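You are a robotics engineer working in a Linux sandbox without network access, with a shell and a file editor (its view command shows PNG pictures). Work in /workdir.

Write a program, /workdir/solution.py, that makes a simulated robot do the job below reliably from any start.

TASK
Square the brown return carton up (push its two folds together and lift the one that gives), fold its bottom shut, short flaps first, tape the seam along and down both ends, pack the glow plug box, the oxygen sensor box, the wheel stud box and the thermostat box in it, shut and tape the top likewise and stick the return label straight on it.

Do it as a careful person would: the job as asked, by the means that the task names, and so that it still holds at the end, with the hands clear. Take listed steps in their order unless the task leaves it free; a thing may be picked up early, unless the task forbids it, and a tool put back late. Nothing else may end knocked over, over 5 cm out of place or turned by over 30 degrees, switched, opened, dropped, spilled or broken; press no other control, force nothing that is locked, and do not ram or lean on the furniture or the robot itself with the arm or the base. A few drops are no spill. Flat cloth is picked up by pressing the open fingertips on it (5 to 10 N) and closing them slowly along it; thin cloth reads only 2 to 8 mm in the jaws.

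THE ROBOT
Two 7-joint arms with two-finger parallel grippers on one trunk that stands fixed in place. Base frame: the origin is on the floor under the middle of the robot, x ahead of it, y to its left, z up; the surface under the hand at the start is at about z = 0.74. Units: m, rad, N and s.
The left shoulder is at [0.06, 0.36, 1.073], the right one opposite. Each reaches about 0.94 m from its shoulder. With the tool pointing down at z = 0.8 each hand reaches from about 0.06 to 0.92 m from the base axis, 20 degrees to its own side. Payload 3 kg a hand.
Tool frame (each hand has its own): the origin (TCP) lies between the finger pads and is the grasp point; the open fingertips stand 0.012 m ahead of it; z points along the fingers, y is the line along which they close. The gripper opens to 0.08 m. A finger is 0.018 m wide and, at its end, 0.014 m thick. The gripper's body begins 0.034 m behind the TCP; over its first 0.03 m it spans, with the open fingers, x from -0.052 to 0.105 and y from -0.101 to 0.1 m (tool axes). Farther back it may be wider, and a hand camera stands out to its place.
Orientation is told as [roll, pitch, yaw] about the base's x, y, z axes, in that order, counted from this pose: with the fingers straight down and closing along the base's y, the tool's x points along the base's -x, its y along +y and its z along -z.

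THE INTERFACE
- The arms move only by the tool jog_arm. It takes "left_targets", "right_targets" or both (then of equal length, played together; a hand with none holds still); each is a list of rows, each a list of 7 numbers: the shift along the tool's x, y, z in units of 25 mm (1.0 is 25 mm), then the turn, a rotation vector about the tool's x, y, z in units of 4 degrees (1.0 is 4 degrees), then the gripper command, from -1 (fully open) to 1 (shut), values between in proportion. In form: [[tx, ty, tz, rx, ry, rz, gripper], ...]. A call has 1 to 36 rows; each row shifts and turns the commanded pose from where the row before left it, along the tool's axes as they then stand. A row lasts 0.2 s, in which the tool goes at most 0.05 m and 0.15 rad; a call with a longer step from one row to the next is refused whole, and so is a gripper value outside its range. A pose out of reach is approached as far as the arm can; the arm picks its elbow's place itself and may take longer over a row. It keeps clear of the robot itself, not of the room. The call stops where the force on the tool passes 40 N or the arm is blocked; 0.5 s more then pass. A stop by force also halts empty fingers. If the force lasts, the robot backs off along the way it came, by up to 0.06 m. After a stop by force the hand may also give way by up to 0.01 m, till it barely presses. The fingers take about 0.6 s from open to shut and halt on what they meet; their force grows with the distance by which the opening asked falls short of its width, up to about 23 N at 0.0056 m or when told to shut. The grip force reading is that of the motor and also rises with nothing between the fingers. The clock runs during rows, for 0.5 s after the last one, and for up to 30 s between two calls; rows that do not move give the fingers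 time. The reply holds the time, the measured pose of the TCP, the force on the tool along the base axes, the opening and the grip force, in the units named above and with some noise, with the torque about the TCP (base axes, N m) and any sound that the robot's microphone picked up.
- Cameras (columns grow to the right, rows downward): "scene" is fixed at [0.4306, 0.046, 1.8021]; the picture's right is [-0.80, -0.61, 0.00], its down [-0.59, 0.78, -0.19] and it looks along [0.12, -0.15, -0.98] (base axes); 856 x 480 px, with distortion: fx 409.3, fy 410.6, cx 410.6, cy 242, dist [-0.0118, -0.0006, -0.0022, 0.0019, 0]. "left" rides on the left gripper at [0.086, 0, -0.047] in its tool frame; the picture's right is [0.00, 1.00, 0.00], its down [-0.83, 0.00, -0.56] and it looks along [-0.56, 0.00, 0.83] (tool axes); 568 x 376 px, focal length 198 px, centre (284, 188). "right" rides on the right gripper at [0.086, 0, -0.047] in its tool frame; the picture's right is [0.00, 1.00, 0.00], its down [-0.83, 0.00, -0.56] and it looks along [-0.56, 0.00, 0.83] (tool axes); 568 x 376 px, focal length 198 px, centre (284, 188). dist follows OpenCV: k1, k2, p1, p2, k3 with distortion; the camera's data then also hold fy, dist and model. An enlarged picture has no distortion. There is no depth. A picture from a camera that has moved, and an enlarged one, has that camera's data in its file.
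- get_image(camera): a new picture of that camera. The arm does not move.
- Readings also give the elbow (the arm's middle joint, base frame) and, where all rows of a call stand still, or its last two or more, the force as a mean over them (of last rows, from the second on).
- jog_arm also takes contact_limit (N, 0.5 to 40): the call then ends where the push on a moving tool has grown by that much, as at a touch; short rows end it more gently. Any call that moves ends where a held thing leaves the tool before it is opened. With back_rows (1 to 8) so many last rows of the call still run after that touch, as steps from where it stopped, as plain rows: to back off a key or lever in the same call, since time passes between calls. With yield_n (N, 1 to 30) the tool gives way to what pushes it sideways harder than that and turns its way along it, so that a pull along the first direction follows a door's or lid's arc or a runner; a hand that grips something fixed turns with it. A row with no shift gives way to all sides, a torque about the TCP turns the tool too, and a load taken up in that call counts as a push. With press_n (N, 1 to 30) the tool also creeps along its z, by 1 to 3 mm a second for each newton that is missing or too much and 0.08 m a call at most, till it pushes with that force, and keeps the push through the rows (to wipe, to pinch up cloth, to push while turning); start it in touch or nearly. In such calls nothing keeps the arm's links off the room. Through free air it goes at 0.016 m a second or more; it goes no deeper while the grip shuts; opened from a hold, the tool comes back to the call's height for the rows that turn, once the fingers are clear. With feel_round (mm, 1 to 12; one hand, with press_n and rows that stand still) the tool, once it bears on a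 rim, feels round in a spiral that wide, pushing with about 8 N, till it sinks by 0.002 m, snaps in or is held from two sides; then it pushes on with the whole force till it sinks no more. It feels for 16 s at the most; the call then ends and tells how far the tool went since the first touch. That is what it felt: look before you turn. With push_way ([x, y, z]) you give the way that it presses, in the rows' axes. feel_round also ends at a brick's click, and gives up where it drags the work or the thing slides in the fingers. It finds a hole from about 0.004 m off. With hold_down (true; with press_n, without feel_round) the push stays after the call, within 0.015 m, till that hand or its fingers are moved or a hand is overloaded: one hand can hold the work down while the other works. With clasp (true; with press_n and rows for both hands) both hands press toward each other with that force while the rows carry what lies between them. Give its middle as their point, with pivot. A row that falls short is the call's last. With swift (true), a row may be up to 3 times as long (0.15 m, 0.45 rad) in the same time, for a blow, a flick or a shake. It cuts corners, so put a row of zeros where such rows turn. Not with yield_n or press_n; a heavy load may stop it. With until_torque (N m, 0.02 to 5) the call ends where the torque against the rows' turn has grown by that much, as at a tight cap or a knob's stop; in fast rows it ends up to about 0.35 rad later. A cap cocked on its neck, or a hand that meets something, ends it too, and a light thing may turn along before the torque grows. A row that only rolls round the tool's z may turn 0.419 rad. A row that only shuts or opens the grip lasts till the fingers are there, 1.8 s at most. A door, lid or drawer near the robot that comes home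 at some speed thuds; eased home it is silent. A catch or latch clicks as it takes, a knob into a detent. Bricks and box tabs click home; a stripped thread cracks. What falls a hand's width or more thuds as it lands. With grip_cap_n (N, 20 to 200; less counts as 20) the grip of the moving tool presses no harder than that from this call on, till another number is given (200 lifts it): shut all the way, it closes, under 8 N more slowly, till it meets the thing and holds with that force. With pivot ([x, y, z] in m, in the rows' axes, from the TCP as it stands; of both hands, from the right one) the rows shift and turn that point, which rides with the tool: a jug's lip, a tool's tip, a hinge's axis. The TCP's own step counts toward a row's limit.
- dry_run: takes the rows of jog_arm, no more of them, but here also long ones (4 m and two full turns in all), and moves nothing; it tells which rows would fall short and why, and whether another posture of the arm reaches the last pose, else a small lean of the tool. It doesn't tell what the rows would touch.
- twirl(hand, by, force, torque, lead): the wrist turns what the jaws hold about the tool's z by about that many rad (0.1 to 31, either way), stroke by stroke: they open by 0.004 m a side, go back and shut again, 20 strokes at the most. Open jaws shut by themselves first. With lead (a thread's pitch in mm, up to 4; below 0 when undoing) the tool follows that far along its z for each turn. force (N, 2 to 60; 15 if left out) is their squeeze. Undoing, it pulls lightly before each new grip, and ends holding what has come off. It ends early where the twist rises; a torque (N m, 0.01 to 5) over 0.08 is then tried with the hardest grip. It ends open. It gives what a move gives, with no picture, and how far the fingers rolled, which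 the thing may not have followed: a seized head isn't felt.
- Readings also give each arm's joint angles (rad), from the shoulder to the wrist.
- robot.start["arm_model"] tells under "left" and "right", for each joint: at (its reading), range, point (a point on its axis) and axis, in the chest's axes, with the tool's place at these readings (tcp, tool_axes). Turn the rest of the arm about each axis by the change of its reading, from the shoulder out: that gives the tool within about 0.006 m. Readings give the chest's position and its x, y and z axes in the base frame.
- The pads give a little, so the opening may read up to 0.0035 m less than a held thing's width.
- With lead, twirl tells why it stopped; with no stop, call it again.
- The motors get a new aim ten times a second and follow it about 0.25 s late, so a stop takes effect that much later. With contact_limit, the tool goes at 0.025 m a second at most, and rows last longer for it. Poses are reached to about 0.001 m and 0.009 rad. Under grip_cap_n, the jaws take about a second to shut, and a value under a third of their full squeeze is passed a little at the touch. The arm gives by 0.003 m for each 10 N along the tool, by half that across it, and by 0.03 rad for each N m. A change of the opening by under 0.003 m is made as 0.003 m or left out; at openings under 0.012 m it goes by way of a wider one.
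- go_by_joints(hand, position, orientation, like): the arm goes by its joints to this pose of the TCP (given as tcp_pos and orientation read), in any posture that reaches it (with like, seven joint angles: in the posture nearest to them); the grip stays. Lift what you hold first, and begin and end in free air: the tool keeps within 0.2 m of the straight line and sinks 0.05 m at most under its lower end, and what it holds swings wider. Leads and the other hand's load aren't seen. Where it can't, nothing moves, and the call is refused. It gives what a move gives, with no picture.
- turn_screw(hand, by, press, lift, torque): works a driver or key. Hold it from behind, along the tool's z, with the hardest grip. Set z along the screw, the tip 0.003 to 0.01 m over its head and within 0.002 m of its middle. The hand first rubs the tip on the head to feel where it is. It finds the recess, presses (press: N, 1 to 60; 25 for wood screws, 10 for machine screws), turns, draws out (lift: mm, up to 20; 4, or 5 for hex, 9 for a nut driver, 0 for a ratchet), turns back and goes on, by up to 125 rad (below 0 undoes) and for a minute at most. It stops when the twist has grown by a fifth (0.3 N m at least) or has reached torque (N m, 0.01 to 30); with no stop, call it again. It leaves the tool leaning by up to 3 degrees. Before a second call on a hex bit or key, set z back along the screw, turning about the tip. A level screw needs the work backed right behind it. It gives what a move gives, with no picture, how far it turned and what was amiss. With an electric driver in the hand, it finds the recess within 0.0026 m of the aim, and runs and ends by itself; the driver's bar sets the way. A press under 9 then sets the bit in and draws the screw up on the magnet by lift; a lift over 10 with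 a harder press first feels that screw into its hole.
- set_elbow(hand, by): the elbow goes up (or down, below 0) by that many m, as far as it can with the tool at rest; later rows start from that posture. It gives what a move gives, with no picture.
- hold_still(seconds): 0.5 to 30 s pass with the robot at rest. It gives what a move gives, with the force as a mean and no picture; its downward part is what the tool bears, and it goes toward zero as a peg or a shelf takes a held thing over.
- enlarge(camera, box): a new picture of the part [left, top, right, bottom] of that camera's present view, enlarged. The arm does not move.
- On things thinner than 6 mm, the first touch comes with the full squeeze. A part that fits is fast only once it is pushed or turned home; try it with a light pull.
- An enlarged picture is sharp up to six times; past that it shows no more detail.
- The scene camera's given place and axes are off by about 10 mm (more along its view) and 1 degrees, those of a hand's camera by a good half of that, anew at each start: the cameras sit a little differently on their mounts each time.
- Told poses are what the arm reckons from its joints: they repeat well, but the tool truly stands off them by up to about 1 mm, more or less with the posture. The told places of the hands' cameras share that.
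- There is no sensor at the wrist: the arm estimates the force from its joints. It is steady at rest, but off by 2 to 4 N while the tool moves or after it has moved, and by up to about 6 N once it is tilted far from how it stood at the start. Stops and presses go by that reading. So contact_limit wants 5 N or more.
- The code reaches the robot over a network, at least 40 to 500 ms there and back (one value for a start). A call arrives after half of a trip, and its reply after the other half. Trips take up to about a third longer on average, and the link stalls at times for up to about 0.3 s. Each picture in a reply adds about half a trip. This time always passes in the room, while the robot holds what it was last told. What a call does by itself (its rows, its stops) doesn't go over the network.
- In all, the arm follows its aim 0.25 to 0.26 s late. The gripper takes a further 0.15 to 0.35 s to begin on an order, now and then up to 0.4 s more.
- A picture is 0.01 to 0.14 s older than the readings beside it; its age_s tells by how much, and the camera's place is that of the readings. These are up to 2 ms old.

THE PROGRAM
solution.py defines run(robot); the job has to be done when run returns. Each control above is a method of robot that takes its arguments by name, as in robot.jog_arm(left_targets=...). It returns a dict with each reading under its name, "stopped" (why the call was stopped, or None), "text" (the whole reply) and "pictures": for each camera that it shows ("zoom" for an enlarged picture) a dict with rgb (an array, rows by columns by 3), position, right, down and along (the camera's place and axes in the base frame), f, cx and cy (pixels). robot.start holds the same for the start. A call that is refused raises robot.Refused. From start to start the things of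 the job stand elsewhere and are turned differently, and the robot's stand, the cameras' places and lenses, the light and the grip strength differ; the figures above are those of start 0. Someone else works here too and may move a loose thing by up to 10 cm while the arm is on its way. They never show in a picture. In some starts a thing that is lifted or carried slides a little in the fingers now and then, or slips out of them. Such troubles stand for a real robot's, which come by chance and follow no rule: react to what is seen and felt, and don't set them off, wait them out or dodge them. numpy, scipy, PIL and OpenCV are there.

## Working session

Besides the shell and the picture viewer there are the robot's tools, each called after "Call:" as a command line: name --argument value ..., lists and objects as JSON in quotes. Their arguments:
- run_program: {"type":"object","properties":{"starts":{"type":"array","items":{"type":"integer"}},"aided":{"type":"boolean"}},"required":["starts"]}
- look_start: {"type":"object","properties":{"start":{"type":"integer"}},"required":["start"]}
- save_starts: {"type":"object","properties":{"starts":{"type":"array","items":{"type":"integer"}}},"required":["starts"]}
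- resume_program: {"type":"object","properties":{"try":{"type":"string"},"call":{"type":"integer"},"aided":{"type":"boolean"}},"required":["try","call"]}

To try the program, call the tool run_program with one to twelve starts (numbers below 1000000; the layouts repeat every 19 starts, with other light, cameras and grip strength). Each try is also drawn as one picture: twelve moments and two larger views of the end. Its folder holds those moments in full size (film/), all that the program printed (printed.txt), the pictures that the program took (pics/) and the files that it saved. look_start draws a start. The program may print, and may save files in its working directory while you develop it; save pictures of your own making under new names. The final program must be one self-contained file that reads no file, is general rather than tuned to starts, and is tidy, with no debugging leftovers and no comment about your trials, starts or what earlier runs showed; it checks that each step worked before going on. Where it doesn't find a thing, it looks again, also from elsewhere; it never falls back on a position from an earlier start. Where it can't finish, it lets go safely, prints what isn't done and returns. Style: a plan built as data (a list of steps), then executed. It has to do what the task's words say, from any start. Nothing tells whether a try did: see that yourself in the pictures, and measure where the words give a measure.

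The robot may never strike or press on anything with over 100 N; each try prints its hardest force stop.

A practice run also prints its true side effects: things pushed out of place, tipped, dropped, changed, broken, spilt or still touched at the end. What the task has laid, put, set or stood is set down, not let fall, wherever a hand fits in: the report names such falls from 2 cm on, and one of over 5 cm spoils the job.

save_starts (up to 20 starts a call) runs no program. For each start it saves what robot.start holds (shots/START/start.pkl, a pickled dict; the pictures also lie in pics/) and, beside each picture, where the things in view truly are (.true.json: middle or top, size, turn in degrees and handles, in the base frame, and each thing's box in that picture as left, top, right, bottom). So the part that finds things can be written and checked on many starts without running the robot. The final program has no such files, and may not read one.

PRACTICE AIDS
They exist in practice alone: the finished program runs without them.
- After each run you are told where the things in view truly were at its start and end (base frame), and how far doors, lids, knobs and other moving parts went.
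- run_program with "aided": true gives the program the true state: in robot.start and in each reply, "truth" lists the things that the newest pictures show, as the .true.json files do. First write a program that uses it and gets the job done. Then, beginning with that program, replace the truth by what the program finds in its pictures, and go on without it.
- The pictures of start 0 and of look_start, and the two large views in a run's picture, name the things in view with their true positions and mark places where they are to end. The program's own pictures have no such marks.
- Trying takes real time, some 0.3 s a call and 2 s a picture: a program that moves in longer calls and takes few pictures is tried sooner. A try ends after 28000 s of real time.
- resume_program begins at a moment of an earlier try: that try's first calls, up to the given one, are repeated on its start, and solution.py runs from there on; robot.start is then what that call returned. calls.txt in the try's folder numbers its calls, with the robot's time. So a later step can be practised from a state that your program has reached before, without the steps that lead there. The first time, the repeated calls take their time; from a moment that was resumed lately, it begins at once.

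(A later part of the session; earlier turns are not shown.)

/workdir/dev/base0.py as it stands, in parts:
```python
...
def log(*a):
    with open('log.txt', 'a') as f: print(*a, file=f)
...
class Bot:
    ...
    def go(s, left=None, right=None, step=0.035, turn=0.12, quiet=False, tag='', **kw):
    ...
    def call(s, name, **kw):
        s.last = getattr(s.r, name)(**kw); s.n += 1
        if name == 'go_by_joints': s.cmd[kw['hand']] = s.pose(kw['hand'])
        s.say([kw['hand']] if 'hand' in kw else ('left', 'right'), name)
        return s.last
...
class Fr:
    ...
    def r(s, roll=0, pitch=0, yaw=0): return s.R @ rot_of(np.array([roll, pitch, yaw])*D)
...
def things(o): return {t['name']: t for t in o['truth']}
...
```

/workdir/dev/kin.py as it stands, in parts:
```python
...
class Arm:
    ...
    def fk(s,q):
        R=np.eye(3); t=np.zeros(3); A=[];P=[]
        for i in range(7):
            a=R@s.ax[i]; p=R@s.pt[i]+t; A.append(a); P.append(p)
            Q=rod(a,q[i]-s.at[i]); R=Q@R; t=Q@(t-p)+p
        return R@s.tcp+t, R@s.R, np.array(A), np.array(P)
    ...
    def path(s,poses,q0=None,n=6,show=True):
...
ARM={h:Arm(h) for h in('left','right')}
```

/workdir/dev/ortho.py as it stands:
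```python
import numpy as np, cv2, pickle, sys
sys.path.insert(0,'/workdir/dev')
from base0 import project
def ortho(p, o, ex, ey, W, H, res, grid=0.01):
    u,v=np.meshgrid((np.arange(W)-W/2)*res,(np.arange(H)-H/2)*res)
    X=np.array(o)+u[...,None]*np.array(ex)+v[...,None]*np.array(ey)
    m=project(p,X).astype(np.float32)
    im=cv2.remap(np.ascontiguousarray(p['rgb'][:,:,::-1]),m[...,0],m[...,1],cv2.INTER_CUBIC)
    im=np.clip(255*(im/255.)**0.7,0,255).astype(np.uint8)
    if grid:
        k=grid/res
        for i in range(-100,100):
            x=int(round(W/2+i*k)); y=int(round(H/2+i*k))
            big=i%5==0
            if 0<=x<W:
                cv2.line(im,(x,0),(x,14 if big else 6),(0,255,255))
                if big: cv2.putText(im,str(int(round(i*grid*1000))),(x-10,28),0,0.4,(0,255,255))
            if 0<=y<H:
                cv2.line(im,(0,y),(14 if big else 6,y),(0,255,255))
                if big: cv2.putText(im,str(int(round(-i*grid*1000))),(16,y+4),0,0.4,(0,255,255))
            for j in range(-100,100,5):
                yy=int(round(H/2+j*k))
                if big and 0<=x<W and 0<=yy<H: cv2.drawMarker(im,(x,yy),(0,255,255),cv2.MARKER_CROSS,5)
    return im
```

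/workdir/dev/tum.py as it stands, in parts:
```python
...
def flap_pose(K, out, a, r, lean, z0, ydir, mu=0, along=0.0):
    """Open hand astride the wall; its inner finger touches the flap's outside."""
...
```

View /workdir/start0/pics/000_scene.png

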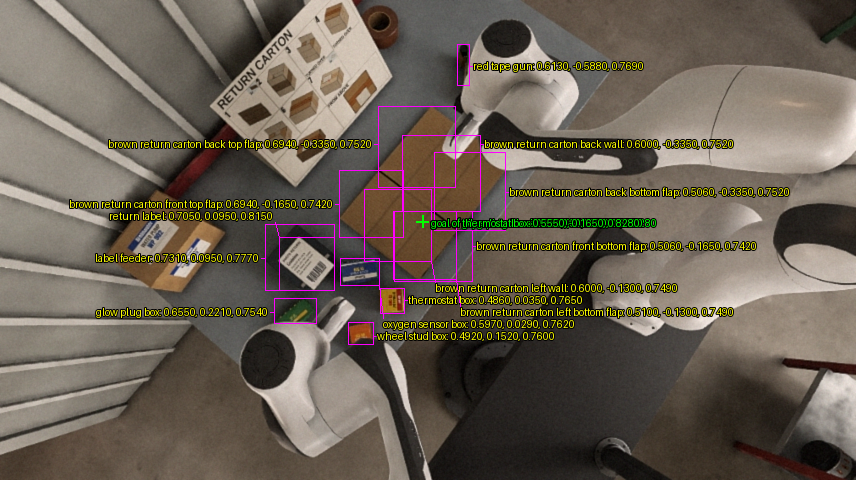

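```bash
cd /workdir/dev; cat layouts.py; ls ../view; python3 layouts.py; ls -la ../view
```

```text
import json,glob,numpy as np,cv2,pickle,sys
sys.path.insert(0,'/workdir/dev')
from ortho import ortho
tiles=[]; res=0.0036
for s in range(19):
    T={}
    for f in glob.glob(f'/workdir/shots/{s}/pics/*.true.json'):
        for t in json.load(open(f))['things']: T[t['name']]=t
    p=pickle.load(open(f'/workdir/shots/{s}/start.pkl','rb'))['pictures']['scene']
    W,H=390,260
    u,v=np.meshgrid(np.arange(W),np.arange(H)); X=np.stack([1.15-v*res,0.55-u*res,np.full(u.shape,0.74)],-1)
    d=X-p['position']; x=d@p['right']/(d@p['along']); y=d@p['down']/(d@p['along'])
    im=cv2.remap(p['rgb'][:,:,::-1],(p['cx']+p['f']*x).astype('f4'),(p['cy']+p.get('fy',p['f'])*y).astype('f4'),cv2.INTER_LINEAR)
    im=np.clip(im*1.5,0,255).astype(np.uint8).copy()
    def P(x,y): return (int((0.55-y)/res),int((1.15-x)/res))
    for x in (0.4,0.6,0.8):
        for y in (0.2,0,-0.2,-0.4,-0.6): cv2.circle(im,P(x,y),2,(255,0,255),-1)
    cv2.putText(im,str(s),(5,20),0,0.7,(0,255,255),2)
    tiles.append(im)
tiles.append(np.full_like(im,255))
cv2.imwrite('/workdir/view/a.png',np.vstack([np.hstack(tiles[i:i+5]) for i in range(0,20,5)]))
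a.png
b.png
s0.png
s1.png
total 12132
drwxr-xr-x 2 agent agent    4096 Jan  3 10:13 .
drwxr-xr-x 8 agent agent    4096 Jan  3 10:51 ..
-rw-r--r-- 1 agent agent 2814235 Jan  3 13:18 a.png
-rw-r--r-- 1 agent agent 2218713 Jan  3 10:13 b.png
-rw-r--r-- 1 agent agent 3763875 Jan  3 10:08 s0.png
-rw-r--r-- 1 agent agent 3611277 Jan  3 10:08 s1.png
```

View /workdir/view/a.png

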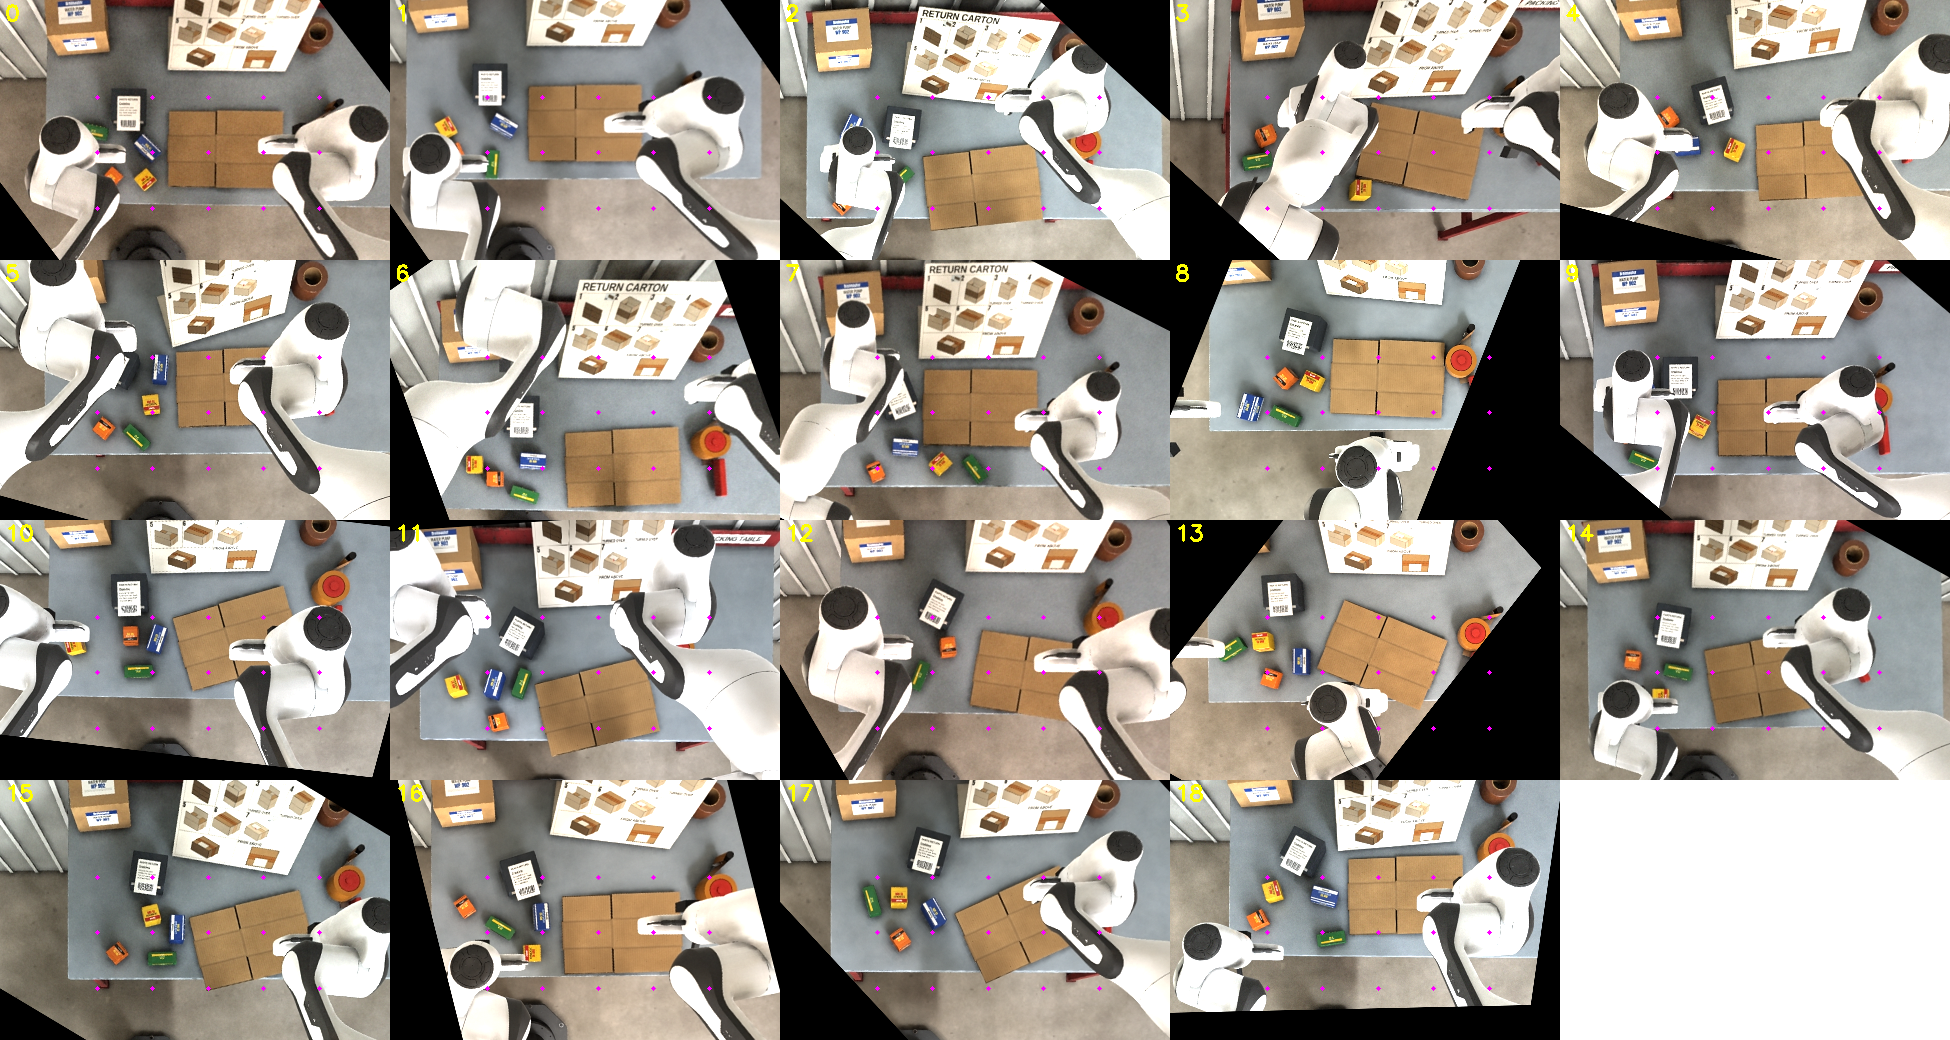

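```bash
cd /workdir; cat dev/e6.py; for r in 019 020 021 022; do echo == $r; sed 's/ @@.*//' runs/${r}_start12/log.txt | cut -c1-200 | tail -32; done
```

```text
def run(robot):
    b = Bot(robot)
    K = Fr([0.610, -0.222], -60*D); z0 = 0.1865
    def ways(As, r=0.036):
        return dict(left=[flap_pose(K, [-1, 0, 0], a, r, 25, z0, [-1, 0, 0]) for a in As], right=[flap_pose(K, [1, 0, 0], a, r, 25, z0, [-1, 0, 0]) for a in As])
    def back():
        b.go(**ways([100, 80, 60, 35]), step=0.008, quiet=True); state(b, None)
    state(b)
    b.call('hold_still', seconds=25); state(b)
    back()
    b.call('hold_still', seconds=10); state(b)
    for top, wait in ((130, 0), (150, 0), (150, 0), (150, 10), (170, 0)):
        b.go(**ways([60, 80, 100, 115, top]), step=0.008, tag=f'top{top}')
        if wait: b.call('hold_still', seconds=wait)
        state(b)
        b.go(**ways([115]), step=0.008, quiet=True)
        back()
    b.go(**ways([0], 0.05), step=0.008, quiet=True); state(b)
== 019
#17   S None bbf=0 btf=0 bw=102 fbf=0 ftf=1.3 lbf=0 lw=78 rbf=-0.7 root=[0.562,-0.324,0.876] yaw=-39.0 tilt=90 rtf=-0 rw=78
#20   S l1 bbf=0 btf=0 bw=102 fbf=0 ftf=1.3 lbf=0 ltf=-0 lw=78 rbf=-0.7 root=[0.562,-0.324,0.876] yaw=-39.0 tilt=90 rw=78
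RESUME 20
#22  l e=[0.4,-0.4,0.9] a=0.3 F=[-0.3,-1.8,-0.6] gap=0.0
#22  r e=[0.5,-0.7,0.6] a=0.2 F=[-1.0,1.4,-0.1] gap=0.0
#23   S s0 bbf=0 bw=102 fbf=0 lbf=0 ltf=-0 lw=78 rbf=-0.7 root=[0.562,-0.324,0.876] yaw=-39.0 tilt=90 rtf=-0 rw=78
#24 45 l e=[-0.2,-0.1,2.1] a=0.2 F=[-3.1,2.0,2.0] gap=0.0
#24 45 r e=[1.2,-1.2,0.9] a=0.3 F=[2.8,-2.3,0.7] gap=0.0
#25   S s45 bbf=0 bw=92.3 fbf=0 ftf=1.2 lbf=43.7 ltf=0 lw=87.7 rbf=42.7 root=[0.572,-0.336,0.876] yaw=-38.0 tilt=90 rtf=-0 rw=87.7
#26 back l e=[0.4,-0.4,1.0] a=0.3 F=[0.0,-2.2,-1.0] gap=0.0
#26 back r e=[0.4,-0.8,-0.2] a=0.2 F=[-0.3,0.9,-0.2] gap=0.0
#27   S None bbf=0 bw=92.3 fbf=0 lbf=19 ltf=0 lw=87.7 rbf=18.7 root=[0.572,-0.336,0.876] yaw=-38.0 tilt=90 rtf=-0 rw=87.7
#28 90 l e=[-7.2,4.1,42.3] a=0.6 F=[-1.7,0.6,4.2] gap=0.0095
#28 90 r e=[13.7,-11.7,41.6] a=1.3 F=[-0.1,0.5,3.8] gap=0.0
   ! stopped in row 12 (left hand): the force on the tool passed its limit at 53 N (the readings are from after the stop); the commanded pose is now the measured one
#29   S s90 bbf=-1.6 bw=94.1 fbf=-2 lbf=54.2 ltf=0 lw=85.9 rbf=48.7 root=[0.569,-0.337,0.876] yaw=-37.0 tilt=90 rtf=-0 rw=85.9
#30 back l e=[33.7,-29.6,-15.6] a=1.4 F=[-1.5,0.2,3.2] gap=0.0
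#30 back r e=[-24.2,18.4,-17.1] a=2.0 F=[-0.4,-1.6,3.3] gap=0.0017
   ! stopped in row 4 (right hand): the force on the tool passed its limit at 56 N (the readings are from after the stop); the commanded pose is now the measured one
#31   S None bbf=-1.5 btf=0.6 bw=93.1 fbf=-1.3 ftf=0.5 lbf=54.6 ltf=0 lw=86.9 rbf=49.2 rtf=-0 rw=86.9
#32 122 l e=[-5.2,2.4,71.7] a=0.2 F=[-2.6,0.4,2.0] gap=0.0
#32 122 r e=[9.3,-8.6,70.8] a=1.4 F=[-0.7,-0.3,3.2] gap=0.0
   ! left hand out of reach, approached as far as the arm can: row 9 (row 9: the arm would meet the other arm; short by 0.004 m and 0.0 rad) | stopped in row 9 (left hand): the force on the tool passe
#33   S s122 bbf=-1.3 btf=0.9 bw=93.7 fbf=-1.5 ftf=0.4 lbf=52.7 ltf=0 lw=86.3 rbf=49.7 rtf=-0 rw=86.3
#34 back l e=[13.9,-13.4,-6.7] a=0.9 F=[-2.3,0.1,4.7] gap=0.0
#34 back r e=[-6.6,3.8,-8.2] a=2.6 F=[0.2,-1.0,3.6] gap=0.0
   ! stopped in row 4 (left hand): the force on the tool passed its limit at 51 N (the readings are from after the stop); the commanded pose is now the measured one
#35   S None bbf=-1.4 btf=0.9 bw=93.6 fbf=-1.4 ftf=0.4 lbf=52.6 ltf=0 lw=86.4 rbf=49.5 rtf=-0 rw=86.4
#38   S s1 bbf=-1.4 bw=93.8 fbf=-1.4 ftf=0.4 lbf=28 lw=86.2 rbf=25.9 root=[0.57,-0.336,0.876] yaw=-36.0 tilt=90 rw=86.2
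#39 hold_still l e=[0.3,-0.2,-1.5] a=0.2 F=[0.5,-2.6,-0.6] gap=0.0
#39 hold_still r e=[1.8,0.5,-0.8] a=0.5 F=[-1.7,-0.7,-1.2] gap=0.0
#40   S None bbf=-1.4 bw=93.8 fbf=-1.4 ftf=0.4 lbf=28 lw=86.2 rbf=25.9 root=[0.57,-0.336,0.876] yaw=-36.0 tilt=90 rw=86.2
== 020
#44   S s114 bbf=-1.4 bw=92.2 fbf=-1.5 lbf=106.1 ltf=0 lw=87.8 rbf=108.1 root=[0.531,-0.263,0.876] yaw=-60.0 tilt=90 rtf=-0 rw=87.8
#45 back l e=[0.1,0.7,0.2] a=0.3 F=[-0.8,0.2,-1.3] gap=0.0799
#45 back r e=[-1.1,-1.6,0.3] a=0.2 F=[-2.8,-0.8,-0.3] gap=0.0799
#47   S s1 bbf=-1.4 bw=92.3 fbf=-1.5 lbf=54 ltf=0 lw=87.7 rbf=55 root=[0.531,-0.263,0.876] yaw=-60.0 tilt=90 rtf=-0 rw=87.7
#49  l e=[0.6,0.0,-0.1] a=0.1 F=[0.8,-2.2,-0.3] gap=0.0799
#49  r e=[-1.3,-1.4,0.4] a=0.2 F=[-1.6,2.5,-1.7] gap=0.0799
#50 78 l e=[41.7,29.4,39.6] a=2.2 F=[11.3,4.3,-0.1] gap=0.0779
#50 78 r e=[-23.8,-18.4,40.4] a=3.0 F=[-9.1,-4.9,-1.4] gap=0.0779
   ! stopped in row 9 (right hand): the force on the tool passed its limit at 56 N (the readings are from after the stop); the commanded pose is now the measured one
#51   S l78 bbf=3.9 btf=0.9 bw=90.1 fbf=3.9 ftf=-0.8 lbf=54.1 ltf=0 lw=89.9 rbf=55 root=[0.54,-0.26,0.877] yaw=-60.0 tilt=90
#52 back l e=[32.5,28.7,17.5] a=3.0 F=[10.0,4.8,-1.3] gap=0.0779
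#52 back r e=[-14.4,-13.1,16.7] a=4.1 F=[-9.8,-5.0,-1.3] gap=0.0779
   ! stopped in row 4 (right hand): the force on the tool passed its limit at 51 N (the readings are from after the stop); the commanded pose is now the measured one
#55   S l1 bbf=0.9 btf=1.2 bw=92.2 fbf=0.9 lbf=53.7 lw=87.8 rbf=54.4 root=[0.536,-0.263,0.876] yaw=-46.0 tilt=90 rw=87.8
RESUME 55
#57 hold0.02 l e=[-2.9,-5.0,25.2] a=2.0 F=[0.1,-2.1,0.6] gap=0.0799
   ! stopped in row 7 (left hand): the force on the tool passed its limit at 46 N (the readings are from after the stop); the commanded pose is now the measured one
#58   S None bbf=0.6 btf=-0.1 bw=92.2 fbf=0.9 lbf=54.7 ltf=0 lw=87.8 rbf=54.4 root=[0.51,-0.306,0.877] yaw=-34.0 tilt=90 rw=87.8
#59 hold0.008 l e=[0.1,-4.2,36.7] a=2.2 F=[-1.9,-1.4,2.8] gap=0.0799
   ! stopped in row 4 (left hand): the force on the tool passed its limit at 51 N (the readings are from after the stop); the commanded pose is now the measured one
#60   S None bbf=0.6 btf=1.9 bw=92.2 fbf=0.8 lbf=55.4 ltf=0 lw=87.8 rbf=54.4 root=[0.513,-0.303,0.877] yaw=-34.0 tilt=90 rw=87.8
#61 hold0.003 l e=[2.2,-3.7,41.6] a=2.6 F=[-1.6,-1.5,4.9] gap=0.0799
   ! stopped in row 5 (left hand): the force on the tool passed its limit at 51 N (the readings are from after the stop); the commanded pose is now the measured one
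#62   S None bbf=0.4 btf=1.2 bw=92.3 fbf=0.8 lbf=55.6 ltf=0 lw=87.7 rbf=54.4 root=[0.517,-0.303,0.876] yaw=-33.0 tilt=90 rw=87.7
#63 hold0.0 l e=[3.0,-4.1,44.8] a=2.6 F=[0.7,-2.1,5.3] gap=0.0799
   ! stopped in row 4 (left hand): the force on the tool passed its limit at 50 N (the readings are from after the stop); the commanded pose is now the measured one
#64   S None bbf=0.5 btf=1.4 bw=92.3 fbf=0.6 lbf=55.8 ltf=0 lw=87.7 rbf=54.4 root=[0.518,-0.303,0.877] yaw=-33.0 tilt=90 rw=87.7
#65 hold-0.003 l e=[4.5,-4.0,47.6] a=3.0 F=[0.3,-1.3,6.0] gap=0.0799
   ! stopped in row 4 (left hand): the force on the tool passed its limit at 54 N (the readings are from after the stop); the commanded pose is now the measured one
#66   S None bbf=0.2 btf=1.3 bw=92.4 fbf=0.6 lbf=56.3 ltf=0 lw=87.6 rbf=54.4 root=[0.518,-0.302,0.876] yaw=-33.0 tilt=90 rw=87.6
#67   S held bbf=0.2 btf=1.2 bw=92.4 fbf=0.6 ftf=0.7 lbf=56.3 ltf=0 lw=87.6 rbf=54.4 root=[0.518,-0.302,0.876] yaw=-33.0 tilt=90
#68   S heldl bbf=0.2 btf=1.2 bw=92.4 fbf=0.6 ftf=0.7 lbf=56.3 ltf=0 lw=87.6 rbf=54.4 root=[0.518,-0.302,0.876] yaw=-33.0 tilt=90
== 021
#1   S None bbf=-1.4 btf=0.3 bw=92.2 fbf=-1.5 lbf=106.1 ltf=0 lw=87.8 rbf=108.1 root=[0.531,-0.263,0.876] yaw=-60.0 tilt=90 rw=87.8
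#2 hold_still l e=[-0.7,0.3,-0.9] a=0.3 F=[0.9,-3.6,3.6] gap=0.0799
#2 hold_still r e=[-0.1,-0.1,-0.4] a=0.1 F=[-3.0,0.5,3.9] gap=0.0799
#3   S None bbf=-1.3 btf=0.1 bw=92.3 fbf=-1.5 lbf=107.8 ltf=0 lw=87.7 rbf=108.8 root=[0.531,-0.263,0.876] yaw=-60.0 tilt=90 rw=87.7
#5   S None bbf=-1.3 bw=92.4 fbf=-1.5 ftf=0.3 lbf=64.7 ltf=0 lw=87.6 rbf=65.2 root=[0.532,-0.261,0.876] yaw=-60.0 tilt=90 rtf=-0
#6 hold_still l e=[-1.7,0.9,-3.4] a=0.8 F=[1.8,-2.8,-1.4] gap=0.0799
#6 hold_still r e=[-0.3,-0.4,-2.3] a=0.3 F=[-3.3,1.1,-1.7] gap=0.0799
#7   S None bbf=-1.3 bw=92.4 fbf=-1.5 ftf=0.3 lbf=64.7 ltf=0 lw=87.6 rbf=65.2 root=[0.532,-0.261,0.876] yaw=-60.0 tilt=90 rtf=-0
#8 top130 l e=[-1.0,0.9,-0.1] a=0.1 F=[-0.5,-1.0,6.7] gap=0.0799
#8 top130 r e=[-0.2,-0.7,0.7] a=0.2 F=[-3.7,2.9,5.5] gap=0.0799
#9   S None bbf=-1.3 bw=92.3 fbf=-1.5 ftf=0.4 lbf=128.9 ltf=0 lw=87.7 rbf=129.6 root=[0.532,-0.262,0.876] yaw=-60.0 tilt=90 rw=87.7
#12   S None bbf=-1.3 bw=92.3 fbf=-1.4 ftf=0.5 lbf=70.1 ltf=0 lw=87.7 rbf=70.6 root=[0.532,-0.261,0.876] yaw=-60.0 tilt=90 rtf=-0
#13 top150 l e=[-0.7,-0.0,-0.4] a=0.1 F=[1.2,-3.2,4.2] gap=0.0799
#13 top150 r e=[-0.5,0.3,-0.3] a=0.2 F=[-2.4,4.5,3.8] gap=0.0799
#14   S None bbf=-1.3 bw=92.2 fbf=-1.4 lbf=147.6 ltf=0 lw=87.8 rbf=151 root=[0.532,-0.261,0.876] yaw=-61.0 tilt=90 rtf=-0 rw=87.8
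#17   S None bbf=-1.3 bw=92.3 fbf=-1.4 ftf=0.6 lbf=77.6 ltf=0 lw=87.7 rbf=79 root=[0.532,-0.261,0.876] yaw=-61.0 tilt=90 rtf=-0
#18 top150 l e=[-1.1,0.8,-0.5] a=0.1 F=[-0.4,-3.4,3.7] gap=0.0799
#18 top150 r e=[-0.8,1.3,-1.0] a=0.2 F=[-1.2,2.3,3.4] gap=0.0799
#19   S None bbf=-1.3 bw=92.4 fbf=-1.4 lbf=149 ltf=0 lw=87.6 rbf=150.4 root=[0.532,-0.261,0.876] yaw=-61.0 tilt=90 rtf=-0 rw=87.6
#22   S None bbf=-1.3 bw=92.3 fbf=-1.4 lbf=89.8 ltf=0 lw=87.7 rbf=87.8 root=[0.531,-0.259,0.876] yaw=-61.0 tilt=90 rtf=-0 rw=87.7
#23 top150 l e=[-1.0,0.7,-0.8] a=0.2 F=[0.2,-3.2,4.9] gap=0.0799
#23 top150 r e=[-0.1,0.4,-0.8] a=0.2 F=[-4.4,4.3,4.2] gap=0.0799
#24 hold_still l e=[-1.0,0.6,-1.0] a=0.2 F=[0.4,-3.2,4.7] gap=0.0799
#24 hold_still r e=[-0.1,0.3,-0.9] a=0.2 F=[-3.9,4.2,3.8] gap=0.0799
#25   S None bbf=-1.3 bw=92.3 fbf=-1.4 lbf=147 ltf=0 lw=87.7 rbf=154.3 root=[0.531,-0.259,0.876] yaw=-61.0 tilt=90 rtf=-0 rw=87.7
#28   S None bbf=-1.3 bw=92.3 fbf=-1.4 ftf=0.9 lbf=96 ltf=0 lw=87.7 rbf=96.8 root=[0.531,-0.259,0.876] yaw=-61.0 tilt=90 rw=87.7
#29 top170 l e=[0.1,-1.0,1.6] a=0.2 F=[5.0,-9.6,5.8] gap=0.0799
#29 top170 r e=[-1.2,5.6,2.1] a=0.2 F=[-10.0,10.9,10.0] gap=0.0802
#30   S None bbf=-1.3 bw=91.9 fbf=-1.4 lbf=172 ltf=0 lw=88.1 rbf=172 root=[0.533,-0.261,0.876] yaw=-60.0 tilt=90 rtf=-0 rw=88.1
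#33   S None bbf=-1.3 bw=92.3 fbf=-1.4 ftf=0.6 lbf=102.4 ltf=0 lw=87.7 rbf=102.6 root=[0.531,-0.26,0.876] yaw=-61.0 tilt=90 rw=87.7
#35   S None bbf=-1.3 bw=92.3 fbf=-1.4 ftf=0.6 lbf=102.4 ltf=0 lw=87.7 rbf=102.6 root=[0.531,-0.26,0.876] yaw=-61.0 tilt=90 rw=87.7
== 022
#10 back r e=[-0.8,-0.7,-1.0] a=0.3 F=[-0.9,3.2,-1.6] gap=0.0799
#13   S l1 bbf=38.2 btf=0.4 bw=92.3 fbf=40 lbf=94.9 ltf=0 lw=87.7 rbf=98.6 root=[0.531,-0.26,0.876] yaw=-60.0 tilt=90 rw=87.7
RESUME 13
#15 hold0.02 l e=[0.5,-0.2,5.9] a=0.4 F=[0.0,-1.6,8.7] gap=0.0799
#16   S None bbf=63.6 bw=92.3 fbf=62.1 ftf=0.8 lbf=94.9 ltf=0 lw=87.7 rbf=98.6 root=[0.532,-0.26,0.876] yaw=-60.0 tilt=90 rw=87.7
#17 hold0.008 l e=[0.4,-0.3,7.6] a=0.4 F=[-0.4,-3.2,14.1] gap=0.0792
#18   S None bbf=73.8 bw=92.3 fbf=72.8 ftf=0.7 lbf=94.9 ltf=0 lw=87.7 rbf=98.6 root=[0.532,-0.259,0.876] yaw=-60.0 tilt=90 rw=87.7
#19 hold0.003 l e=[0.9,-0.2,8.8] a=0.4 F=[1.0,-1.7,14.9] gap=0.0789
#20   S None bbf=77.9 bw=92.3 fbf=77.6 ftf=0.7 lbf=94.9 ltf=0 lw=87.7 rbf=98.6 root=[0.532,-0.259,0.876] yaw=-60.0 tilt=90 rw=87.7
#21 hold0.0 l e=[0.7,-0.2,9.0] a=0.4 F=[0.9,-1.4,14.5] gap=0.0785
#22   S None bbf=81.1 bw=92.3 fbf=80.9 ftf=0.7 lbf=94.9 ltf=0 lw=87.7 rbf=98.6 root=[0.532,-0.259,0.876] yaw=-60.0 tilt=90 rw=87.7
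#23 hold-0.003 l e=[0.9,0.0,8.8] a=0.4 F=[0.2,-2.2,14.5] gap=0.0782
#24   S None bbf=85 bw=92.3 fbf=85.1 ftf=0.7 lbf=94.9 ltf=0 lw=87.7 rbf=98.6 root=[0.532,-0.259,0.876] yaw=-60.0 tilt=90 rw=87.7
#25   S held bbf=85 btf=1.1 bw=92.3 fbf=85.3 ftf=0.8 lbf=94.9 ltf=0 lw=87.7 rbf=98.6 root=[0.532,-0.259,0.876] yaw=-60.0 tilt=90 rw=87.7
#26   S heldl bbf=85.2 btf=1.1 bw=92.3 fbf=85.4 ftf=0.8 lbf=94.9 ltf=0 lw=87.7 rbf=98.6 root=[0.532,-0.259,0.876] yaw=-60.0 tilt=90 rw=87.7
#27   S all bbf=85.2 btf=1.1 bw=92.3 fbf=85.4 ftf=0.8 lbf=94.9 ltf=0 lw=87.7 rbf=98.6 root=[0.532,-0.259,0.876] yaw=-60.0 tilt=90 rw=87.7
{'name': 'brown return carton', 'centre': [0.532, -0.259, 0.876], 'size': [0.24, 0.101, 0.004], 'yaw': -60.0, 'tilt': 90, 'foot_top_z': [0.826, 0.927]}
{'name': 'glow plug box', 'centre': [0.579, 0.056, 0.754], 'size': [0.1, 0.042, 0.028], 'yaw': -21.0, 'tilt': 0, 'foot_top_z': [0.74, 0.768]}
{'name': 'oxygen sensor box', 'centre': [0.533, 0.187, 0.762], 'size': [0.09, 0.05, 0.045], 'yaw': 28.0, 'tilt': 0, 'foot_top_z': [0.74, 0.785]}
{'name': 'wheel stud box', 'centre': [0.679, -0.04, 0.76], 'size': [0.05, 0.06, 0.04], 'yaw': 98.0, 'tilt': 0, 'foot_top_z': [0.74, 0.78]}
{'name': 'thermostat box', 'centre': [0.667, 0.234, 0.765], 'size': [0.056, 0.056, 0.05], 'yaw': -20.0, 'tilt': 0, 'foot_top_z': [0.74, 0.79]}
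{'name': 'return label', 'centre': [0.792, 0.004, 0.815], 'size': [0.076, 0.114, 0.0], 'yaw': -116.0, 'tilt': 0, 'foot_top_z': [0.814, 0.816]}
{'name': 'brown return carton left bottom flap', 'centre': [0.568, -0.152, 0.92], 'handles': [[0.609, -0.17, 0.917]], 'moves': 'turns', 'axis': [0.89, 0.46, 0.0], 'pivot': [0.549, -0.113, 0.923], 'now
{'name': 'brown return carton front bottom flap', 'centre': [0.569, -0.238, 0.931], 'handles': [[0.58, -0.187, 0.933]], 'moves': 'turns', 'axis': [-0.5, 0.87, 0.0], 'pivot': [0.532, -0.259, 0.927], 'n
{'name': 'brown return carton back bottom flap', 'centre': [0.649, -0.2, 0.931], 'handles': [[0.638, -0.251, 0.934]], 'moves': 'turns', 'axis': [0.5, -0.87, 0.0], 'pivot': [0.686, -0.179, 0.927], 'now
{'name': 'brown return carton left wall', 'centre': [0.549, -0.113, 0.876], 'moves': 'turns', 'axis': [0.0, 0.0, 1.0], 'pivot': [0.625, -0.076, 0.876], 'now': 87.7, 'shut_open': [90.0, 0.0]}
{'name': 'brown return carton back wall', 'centre': [0.686, -0.179, 0.876], 'moves': 'turns', 'axis': [0.0, 0.0, 1.0], 'pivot': [0.744, -0.284, 0.876], 'now': 92.3, 'shut_open': [90.0, 0.0]}
{'name': 'brown return carton right bottom flap', 'centre': [0.65, -0.287, 0.917], 'handles': [[0.609, -0.269, 0.912]], 'moves': 'turns', 'axis': [-0.89, -0.46, 0.0], 'pivot': [0.669, -0.325, 0.923], 
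{'name': 'brown return carton left top flap', 'centre': [0.549, -0.113, 0.787], 'handles': [[0.549, -0.113, 0.752]], 'moves': 'turns', 'axis': [-0.89, -0.46, 0.0], 'pivot': [0.549, -0.113, 0.83], 'now
{'name': 'brown return carton front top flap', 'centre': [0.532, -0.259, 0.783], 'handles': [[0.533, -0.259, 0.748]], 'moves': 'turns', 'axis': [0.5, -0.87, 0.0], 'pivot': [0.532, -0.259, 0.826], 'now
{'name': 'brown return carton back top flap', 'centre': [0.685, -0.18, 0.783], 'handles': [[0.685, -0.18, 0.748]], 'moves': 'turns', 'axis': [-0.5, 0.87, 0.0], 'pivot': [0.686, -0.179, 0.826], 'now': 
{'name': 'brown return carton right wall', 'centre': [0.669, -0.325, 0.876], 'moves': 'turns', 'axis': [0.0, 0.0, 1.0], 'pivot': [0.593, -0.363, 0.876], 'now': 87.7, 'shut_open': [90.0, 0.0]}
```

```bash
cd /workdir/dev; sed -n 38,50p ../runs/020_start12/calls.txt | cut -c1-100; cat > e12.py <<'EOF'
def run(robot):
    b = Bot(robot)
    K = Fr([0.610, -0.222], -60*D); z0 = 0.1865
    def way(h, As, r=0.036): return [flap_pose(K, [-1 if h == 'left' else 1, 0, 0], a, r, 25, z0, [-1, 0, 0]) for a in As]
    def st(tag):
        S = things(b.r.get_image(camera='scene')); b.n += 1
        log(tag, b.last['t'], [S.get(f'brown return carton {s} bottom flap', {}).get('now') for s in ('left', 'right')])
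    b.go(left=way('left', [122]), right=way('right', [122]), step=0.008, quiet=True); st('down')
    for k in range(6):
        b.go(left=way('left', [100, 80, 50]), step=0.01, quiet=True); st(f'up{k}')
        b.go(left=way('left', [80, 100, 122]), step=0.01, quiet=True)
    b.go(left=way('left', [100, 80, 50]), right=way('right', [100, 80, 50]), step=0.01, quiet=True); st('both up')
    b.go(left=way('left', [80, 100, 122]), right=way('right', [80, 100, 122]), step=0.01, quiet=True); st('down')
    for k in range(4):
        b.go(right=way('right', [100, 80, 50]), step=0.01, quiet=True); st(f'up{k}')
        b.go(right=way('right', [80, 100, 122]), step=0.01, quiet=True)
    b.call('hold_still', seconds=30)
    b.go(left=way('left', [100, 80, 50]), right=way('right', [100, 80, 50]), step=0.01, quiet=True); st('both up')
    b.call('hold_still', seconds=20); st('later')
EOF
cat base0.py tum.py e12.py > ../solution.py
```

```text
38 63.3 s enlarge
39 66.4 s jog_arm
40 68.0 s jog_arm
41 71.2 s jog_arm
42 71.2 s enlarge
43 72.3 s jog_arm
44 72.4 s enlarge
45 74.4 s jog_arm
46 75.8 s jog_arm
47 75.9 s enlarge
48 79.6 s jog_arm
49 81.3 s jog_arm
50 83.5 s jog_arm
```

Call:
resume_program --try "020_start12" --call 44 --aided true

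```text
start 12: the program ran to its end; ended at 168 s after 41 calls; force stops 0; side effects: none; picture: runs/029_start12/film.png
truly, at the start (base frame, m): brown return carton middle [0.596, -0.26, 0.742], turned -98.0 degrees; glow plug box middle [0.579, 0.056, 0.754], turned -21.0 degrees; brown return carton inside top [0.552, -0.253, 0.828], turned -98.0 degrees; oxygen sensor box middle [0.533, 0.187, 0.762], turned 28.0 degrees; wheel stud box middle [0.679, -0.04, 0.76], turned 98.0 degrees; thermostat box middle [0.667, 0.234, 0.765], turned -20.0 degrees; return label middle [0.792, 0.004, 0.815], turned -116.0 degrees; brown return carton left wall middle [0.601, -0.225, 0.749], turned to 2.0 degrees (shut 90.0, open 0.0); brown return carton left bottom flap middle [0.512, -0.212, 0.749], turned to 0.0 degrees (shut 90.0, open 0.0); brown return carton front bottom flap middle [0.503, -0.246, 0.742], turned to 0.0 degrees (shut 90.0, open 0.0); brown return carton back wall middle [0.571, -0.428, 0.752], turned to 178.0 degrees (shut 90.0, open 0.0); brown return carton back bottom flap middle [0.479, -0.414, 0.752], turned to 0.0 degrees (shut 90.0, open 0.0); brown return carton left top flap middle [0.69, -0.238, 0.749], turned to 0.0 degrees (shut 90.0, open 0.0); brown return carton front top flap middle [0.689, -0.274, 0.742], turned to 0.0 degrees (shut 90.0, open 0.0); brown return carton back top flap middle [0.664, -0.442, 0.752], turned to 0.0 degrees (shut 90.0, open 0.0); label feeder middle [0.815, -0.007, 0.777], turned -116.0 degrees
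truly, at the end (base frame, m): brown return carton middle [0.536, -0.262, 0.876], turned -59.0 degrees; glow plug box middle [0.579, 0.056, 0.754], turned -21.0 degrees; brown return carton inside top [0.611, -0.218, 0.921], turned -59.0 degrees; oxygen sensor box middle [0.533, 0.187, 0.762], turned 28.0 degrees; wheel stud box middle [0.679, -0.04, 0.76], turned 98.0 degrees; thermostat box middle [0.667, 0.234, 0.765], turned -20.0 degrees; return label middle [0.792, 0.004, 0.815], turned -116.0 degrees; brown return carton right bottom flap middle [0.655, -0.289, 0.936], turned to 73.2 degrees (shut 90.0, open 0.0); brown return carton left wall middle [0.55, -0.116, 0.876], turned to 87.7 degrees (shut 90.0, open 0.0); brown return carton left bottom flap middle [0.57, -0.152, 0.934], turned to 76.1 degrees (shut 90.0, open 0.0); brown return carton right wall middle [0.675, -0.325, 0.876], turned to 87.7 degrees (shut 90.0, open 0.0); brown return carton left top flap middle [0.55, -0.116, 0.787], turned to 0.0 degrees (shut 90.0, open 0.0); brown return carton right top flap middle [0.674, -0.325, 0.787], turned to -0.0 degrees (shut 90.0, open 0.0); brown return carton front bottom flap middle [0.535, -0.262, 0.97], turned to -1.4 degrees (shut 90.0, open 0.0); brown return carton back bottom flap middle [0.69, -0.178, 0.97], turned to -1.5 degrees (shut 90.0, open 0.0); brown return carton back wall middle [0.689, -0.179, 0.876], turned to 92.3 degrees (shut 90.0, open 0.0)
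truly, parts that move: brown return carton left wall turns from 90 (shut) to 0 (open) degrees: 2 at the start, 2 to 87.9 on the way, 87.7 at the end; brown return carton left bottom flap turns from 90 (shut) to 0 (open) degrees: 0 at the start, 0 to 126.1 on the way, 76.1 at the end; brown return carton front bottom flap turns from 90 (shut) to 0 (open) degrees: 0 at the start, -1.5 to 0 on the way, -1.4 at the end; brown return carton back wall turns from 90 (shut) to 0 (open) degrees: 178 at the start, 92.1 to 178 on the way, 92.3 at the end; brown return carton back bottom flap turns from 90 (shut) to 0 (open) degrees: 0 at the start, -1.5 to 0 on the way, -1.5 at the end; brown return carton left top flap turns from 90 (shut) to 0 (open) degrees: 0 at the start, 0 to 0 on the way, 0 at the end; brown return carton front top flap turns from 90 (shut) to 0 (open) degrees: 0 at the start, 0 to 0 on the way, 0 at the end; brown return carton back top flap turns from 90 (shut) to 0 (open) degrees: 0 at the start, 0 to 0 on the way, 0 at the end
```

```bash
cd /workdir/dev; ./L
```

```text
down 73.5 [121.7, 121.8]
up0 75.4 [62.3, 119.7]
up1 79.2 [65.3, 118.4]
up2 83.0 [67.6, 118.7]
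up3 86.7 [69.1, 118.6]
up4 90.5 [70.4, 117.4]
up5 94.2 [71.6, 117.5]
both up 98.0 [72.5, 70.1]
down 100.0 [125.5, 120.0]
up0 101.9 [125.9, 70.4]
up1 105.6 [126.1, 70.6]
up2 109.5 [125.9, 70.8]
up3 113.2 [125.2, 71.1]
#37 hold_still l e=[-1.3,0.7,-1.4] a=0.5 F=[0.1,-2.6,4.6] gap=0.0799
#37 hold_still r e=[0.4,-0.4,-0.3] a=0.2 F=[-1.0,-0.8,4.4] gap=0.0799
both up 147.5 [76.1, 73.2]
#40 hold_still l e=[-1.5,1.1,-3.2] a=0.9 F=[-0.2,-2.1,-1.9] gap=0.0799
#40 hold_still r e=[-0.3,-0.4,-2.8] a=0.4 F=[-1.3,2.9,-1.0] gap=0.0799
later 168.3 [76.1, 73.2]
```

```bash
cd /workdir/dev
sed 's/ @@.*//' ../runs/028_start0/log.txt | cut -c1-230 | sed -n '2,26p'; python3 - <<'EOF'
import sys; sys.path.insert(0,'/workdir/dev')
from kin import *
a=ARM['right']; x,Q,A,P=a.fk(a.at); np.set_printoptions(precision=3,suppress=True)
print(a.at); print(A); print(P); print(x)
EOF
```

```text
#1  r e=[-0.2,-0.3,0.4] a=0.4 F=[0.2,-0.3,1.9] gap=0.08
0 0.52 -0.26 0.1885 every row is in reach
0 0.52 -0.26 0.109 every row is in reach
0 0.52 -0.2 0.1885 every row is in reach
0 0.52 -0.2 0.109 right hand would fall short: row 8, 9, 10 (row 8: joint 1 at its end (1 is at the shoulder); short by 0.099 m and 0.471 rad; another posture of the arm reaches the last pose)
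0 0.52 -0.13 0.1885 every row is in reach
0 0.52 -0.13 0.109 right hand would fall short: row 2, 7, 8, 9, 10 (row 2: joint 2, 5 at its end (1 is at the shoulder); short by 0.031 m and 0.087 rad; another posture of the arm reaches the last pose)
0 0.55 -0.26 0.1885 every row is in reach
0 0.55 -0.26 0.109 right hand would fall short: row 8, 9, 10 (row 8: joint 1, 5 at its end (1 is at the shoulder); short by 0.032 m and 0.157 rad; another posture of the arm reaches the last pose)
0 0.55 -0.2 0.1885 every row is in reach
0 0.55 -0.2 0.109 right hand would fall short: row 8, 9, 10 (row 8: joint 1 at its end (1 is at the shoulder); short by 0.096 m and 0.454 rad; another posture of the arm reaches the last pose)
0 0.55 -0.13 0.1885 every row is in reach
0 0.55 -0.13 0.109 right hand would fall short: row 2, 3, 7, 8, 9, 10 (row 2: joint 2, 5 at its end (1 is at the shoulder); short by 0.038 m and 0.105 rad; another posture of the arm reaches the last pose)
0 0.58 -0.26 0.1885 every row is in reach
0 0.58 -0.26 0.109 right hand would fall short: row 1, 2, 3, 4, 5, 6, 7, 8, 9, 10 (row 1: joint 2, 7 at its end (1 is at the shoulder); short by 0.005 m and 0.401 rad; another posture of the arm reaches the last pose)
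0 0.58 -0.2 0.1885 every row is in reach
0 0.58 -0.2 0.109 right hand would fall short: row 8, 9, 10 (row 8: joint 1, 5 at its end (1 is at the shoulder); short by 0.087 m and 0.419 rad; another posture of the arm reaches the last pose)
0 0.58 -0.13 0.1885 every row is in reach
0 0.58 -0.13 0.109 right hand would fall short: row 2, 3, 7, 8, 9, 10 (row 2: joint 2, 5 at its end (1 is at the shoulder); short by 0.041 m and 0.105 rad; another posture of the arm reaches the last pose)
0 0.64 -0.26 0.1885 right hand would fall short: row 4, 5, 6, 7 (row 4: joint 6, 7 at its end (1 is at the shoulder); short by 0.115 m and 0.559 rad; another posture of the arm reaches the last pose)
0 0.64 -0.26 0.109 right hand would fall short: row 4, 5, 6, 7, 8, 9, 10 (row 4: joint 6, 7 at its end (1 is at the shoulder); short by 0.158 m and 0.785 rad; another posture of the arm reaches the last pose)
0 0.64 -0.2 0.1885 right hand would fall short: row 4, 5, 6, 7, 8, 9, 10 (row 4: joint 6, 7 at its end (1 is at the shoulder); short by 0.182 m and 0.908 rad; another posture of the arm reaches the last pose)
0 0.64 -0.2 0.109 right hand would fall short: row 1, 2, 3, 4, 5, 6, 7, 8, 9, 10 (row 1: joint 6 at its end (1 is at the shoulder); short by 0.022 m and 0.838 rad; another posture of the arm reaches the last pose)
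0 0.64 -0.13 0.1885 right hand would fall short: row 7, 8, 9, 10 (row 7: joint 1 at its end (1 is at the shoulder); short by 0.052 m and 0.227 rad; another posture of the arm reaches the last pose)
0 0.64 -0.13 0.109 right hand would fall short: row 2, 3 (row 2: joint 2, 5 at its end (1 is at the shoulder); short by 0.04 m and 0.105 rad; another posture of the arm reaches the last pose)
[ 0.019 -0.06   0.001  2.328  0.     0.874  0.02 ]
[[ 0.     0.     1.   ]
 [-0.019  1.     0.   ]
 [-0.06  -0.001  0.998]
 [-0.02   1.    -0.   ]
 [ 0.767  0.015 -0.642]
 [-0.02   1.    -0.   ]
 [ 0.    -0.    -1.   ]]
[[ 0.06  -0.36   1.073]
 [ 0.06  -0.36   1.073]
 [ 0.041 -0.36   1.389]
 [ 0.123 -0.359  1.393]
 [ 0.471 -0.352  1.21 ]
 [ 0.471 -0.352  1.21 ]
 [ 0.559 -0.35   1.103]]
[ 0.559 -0.35   1.003]
```

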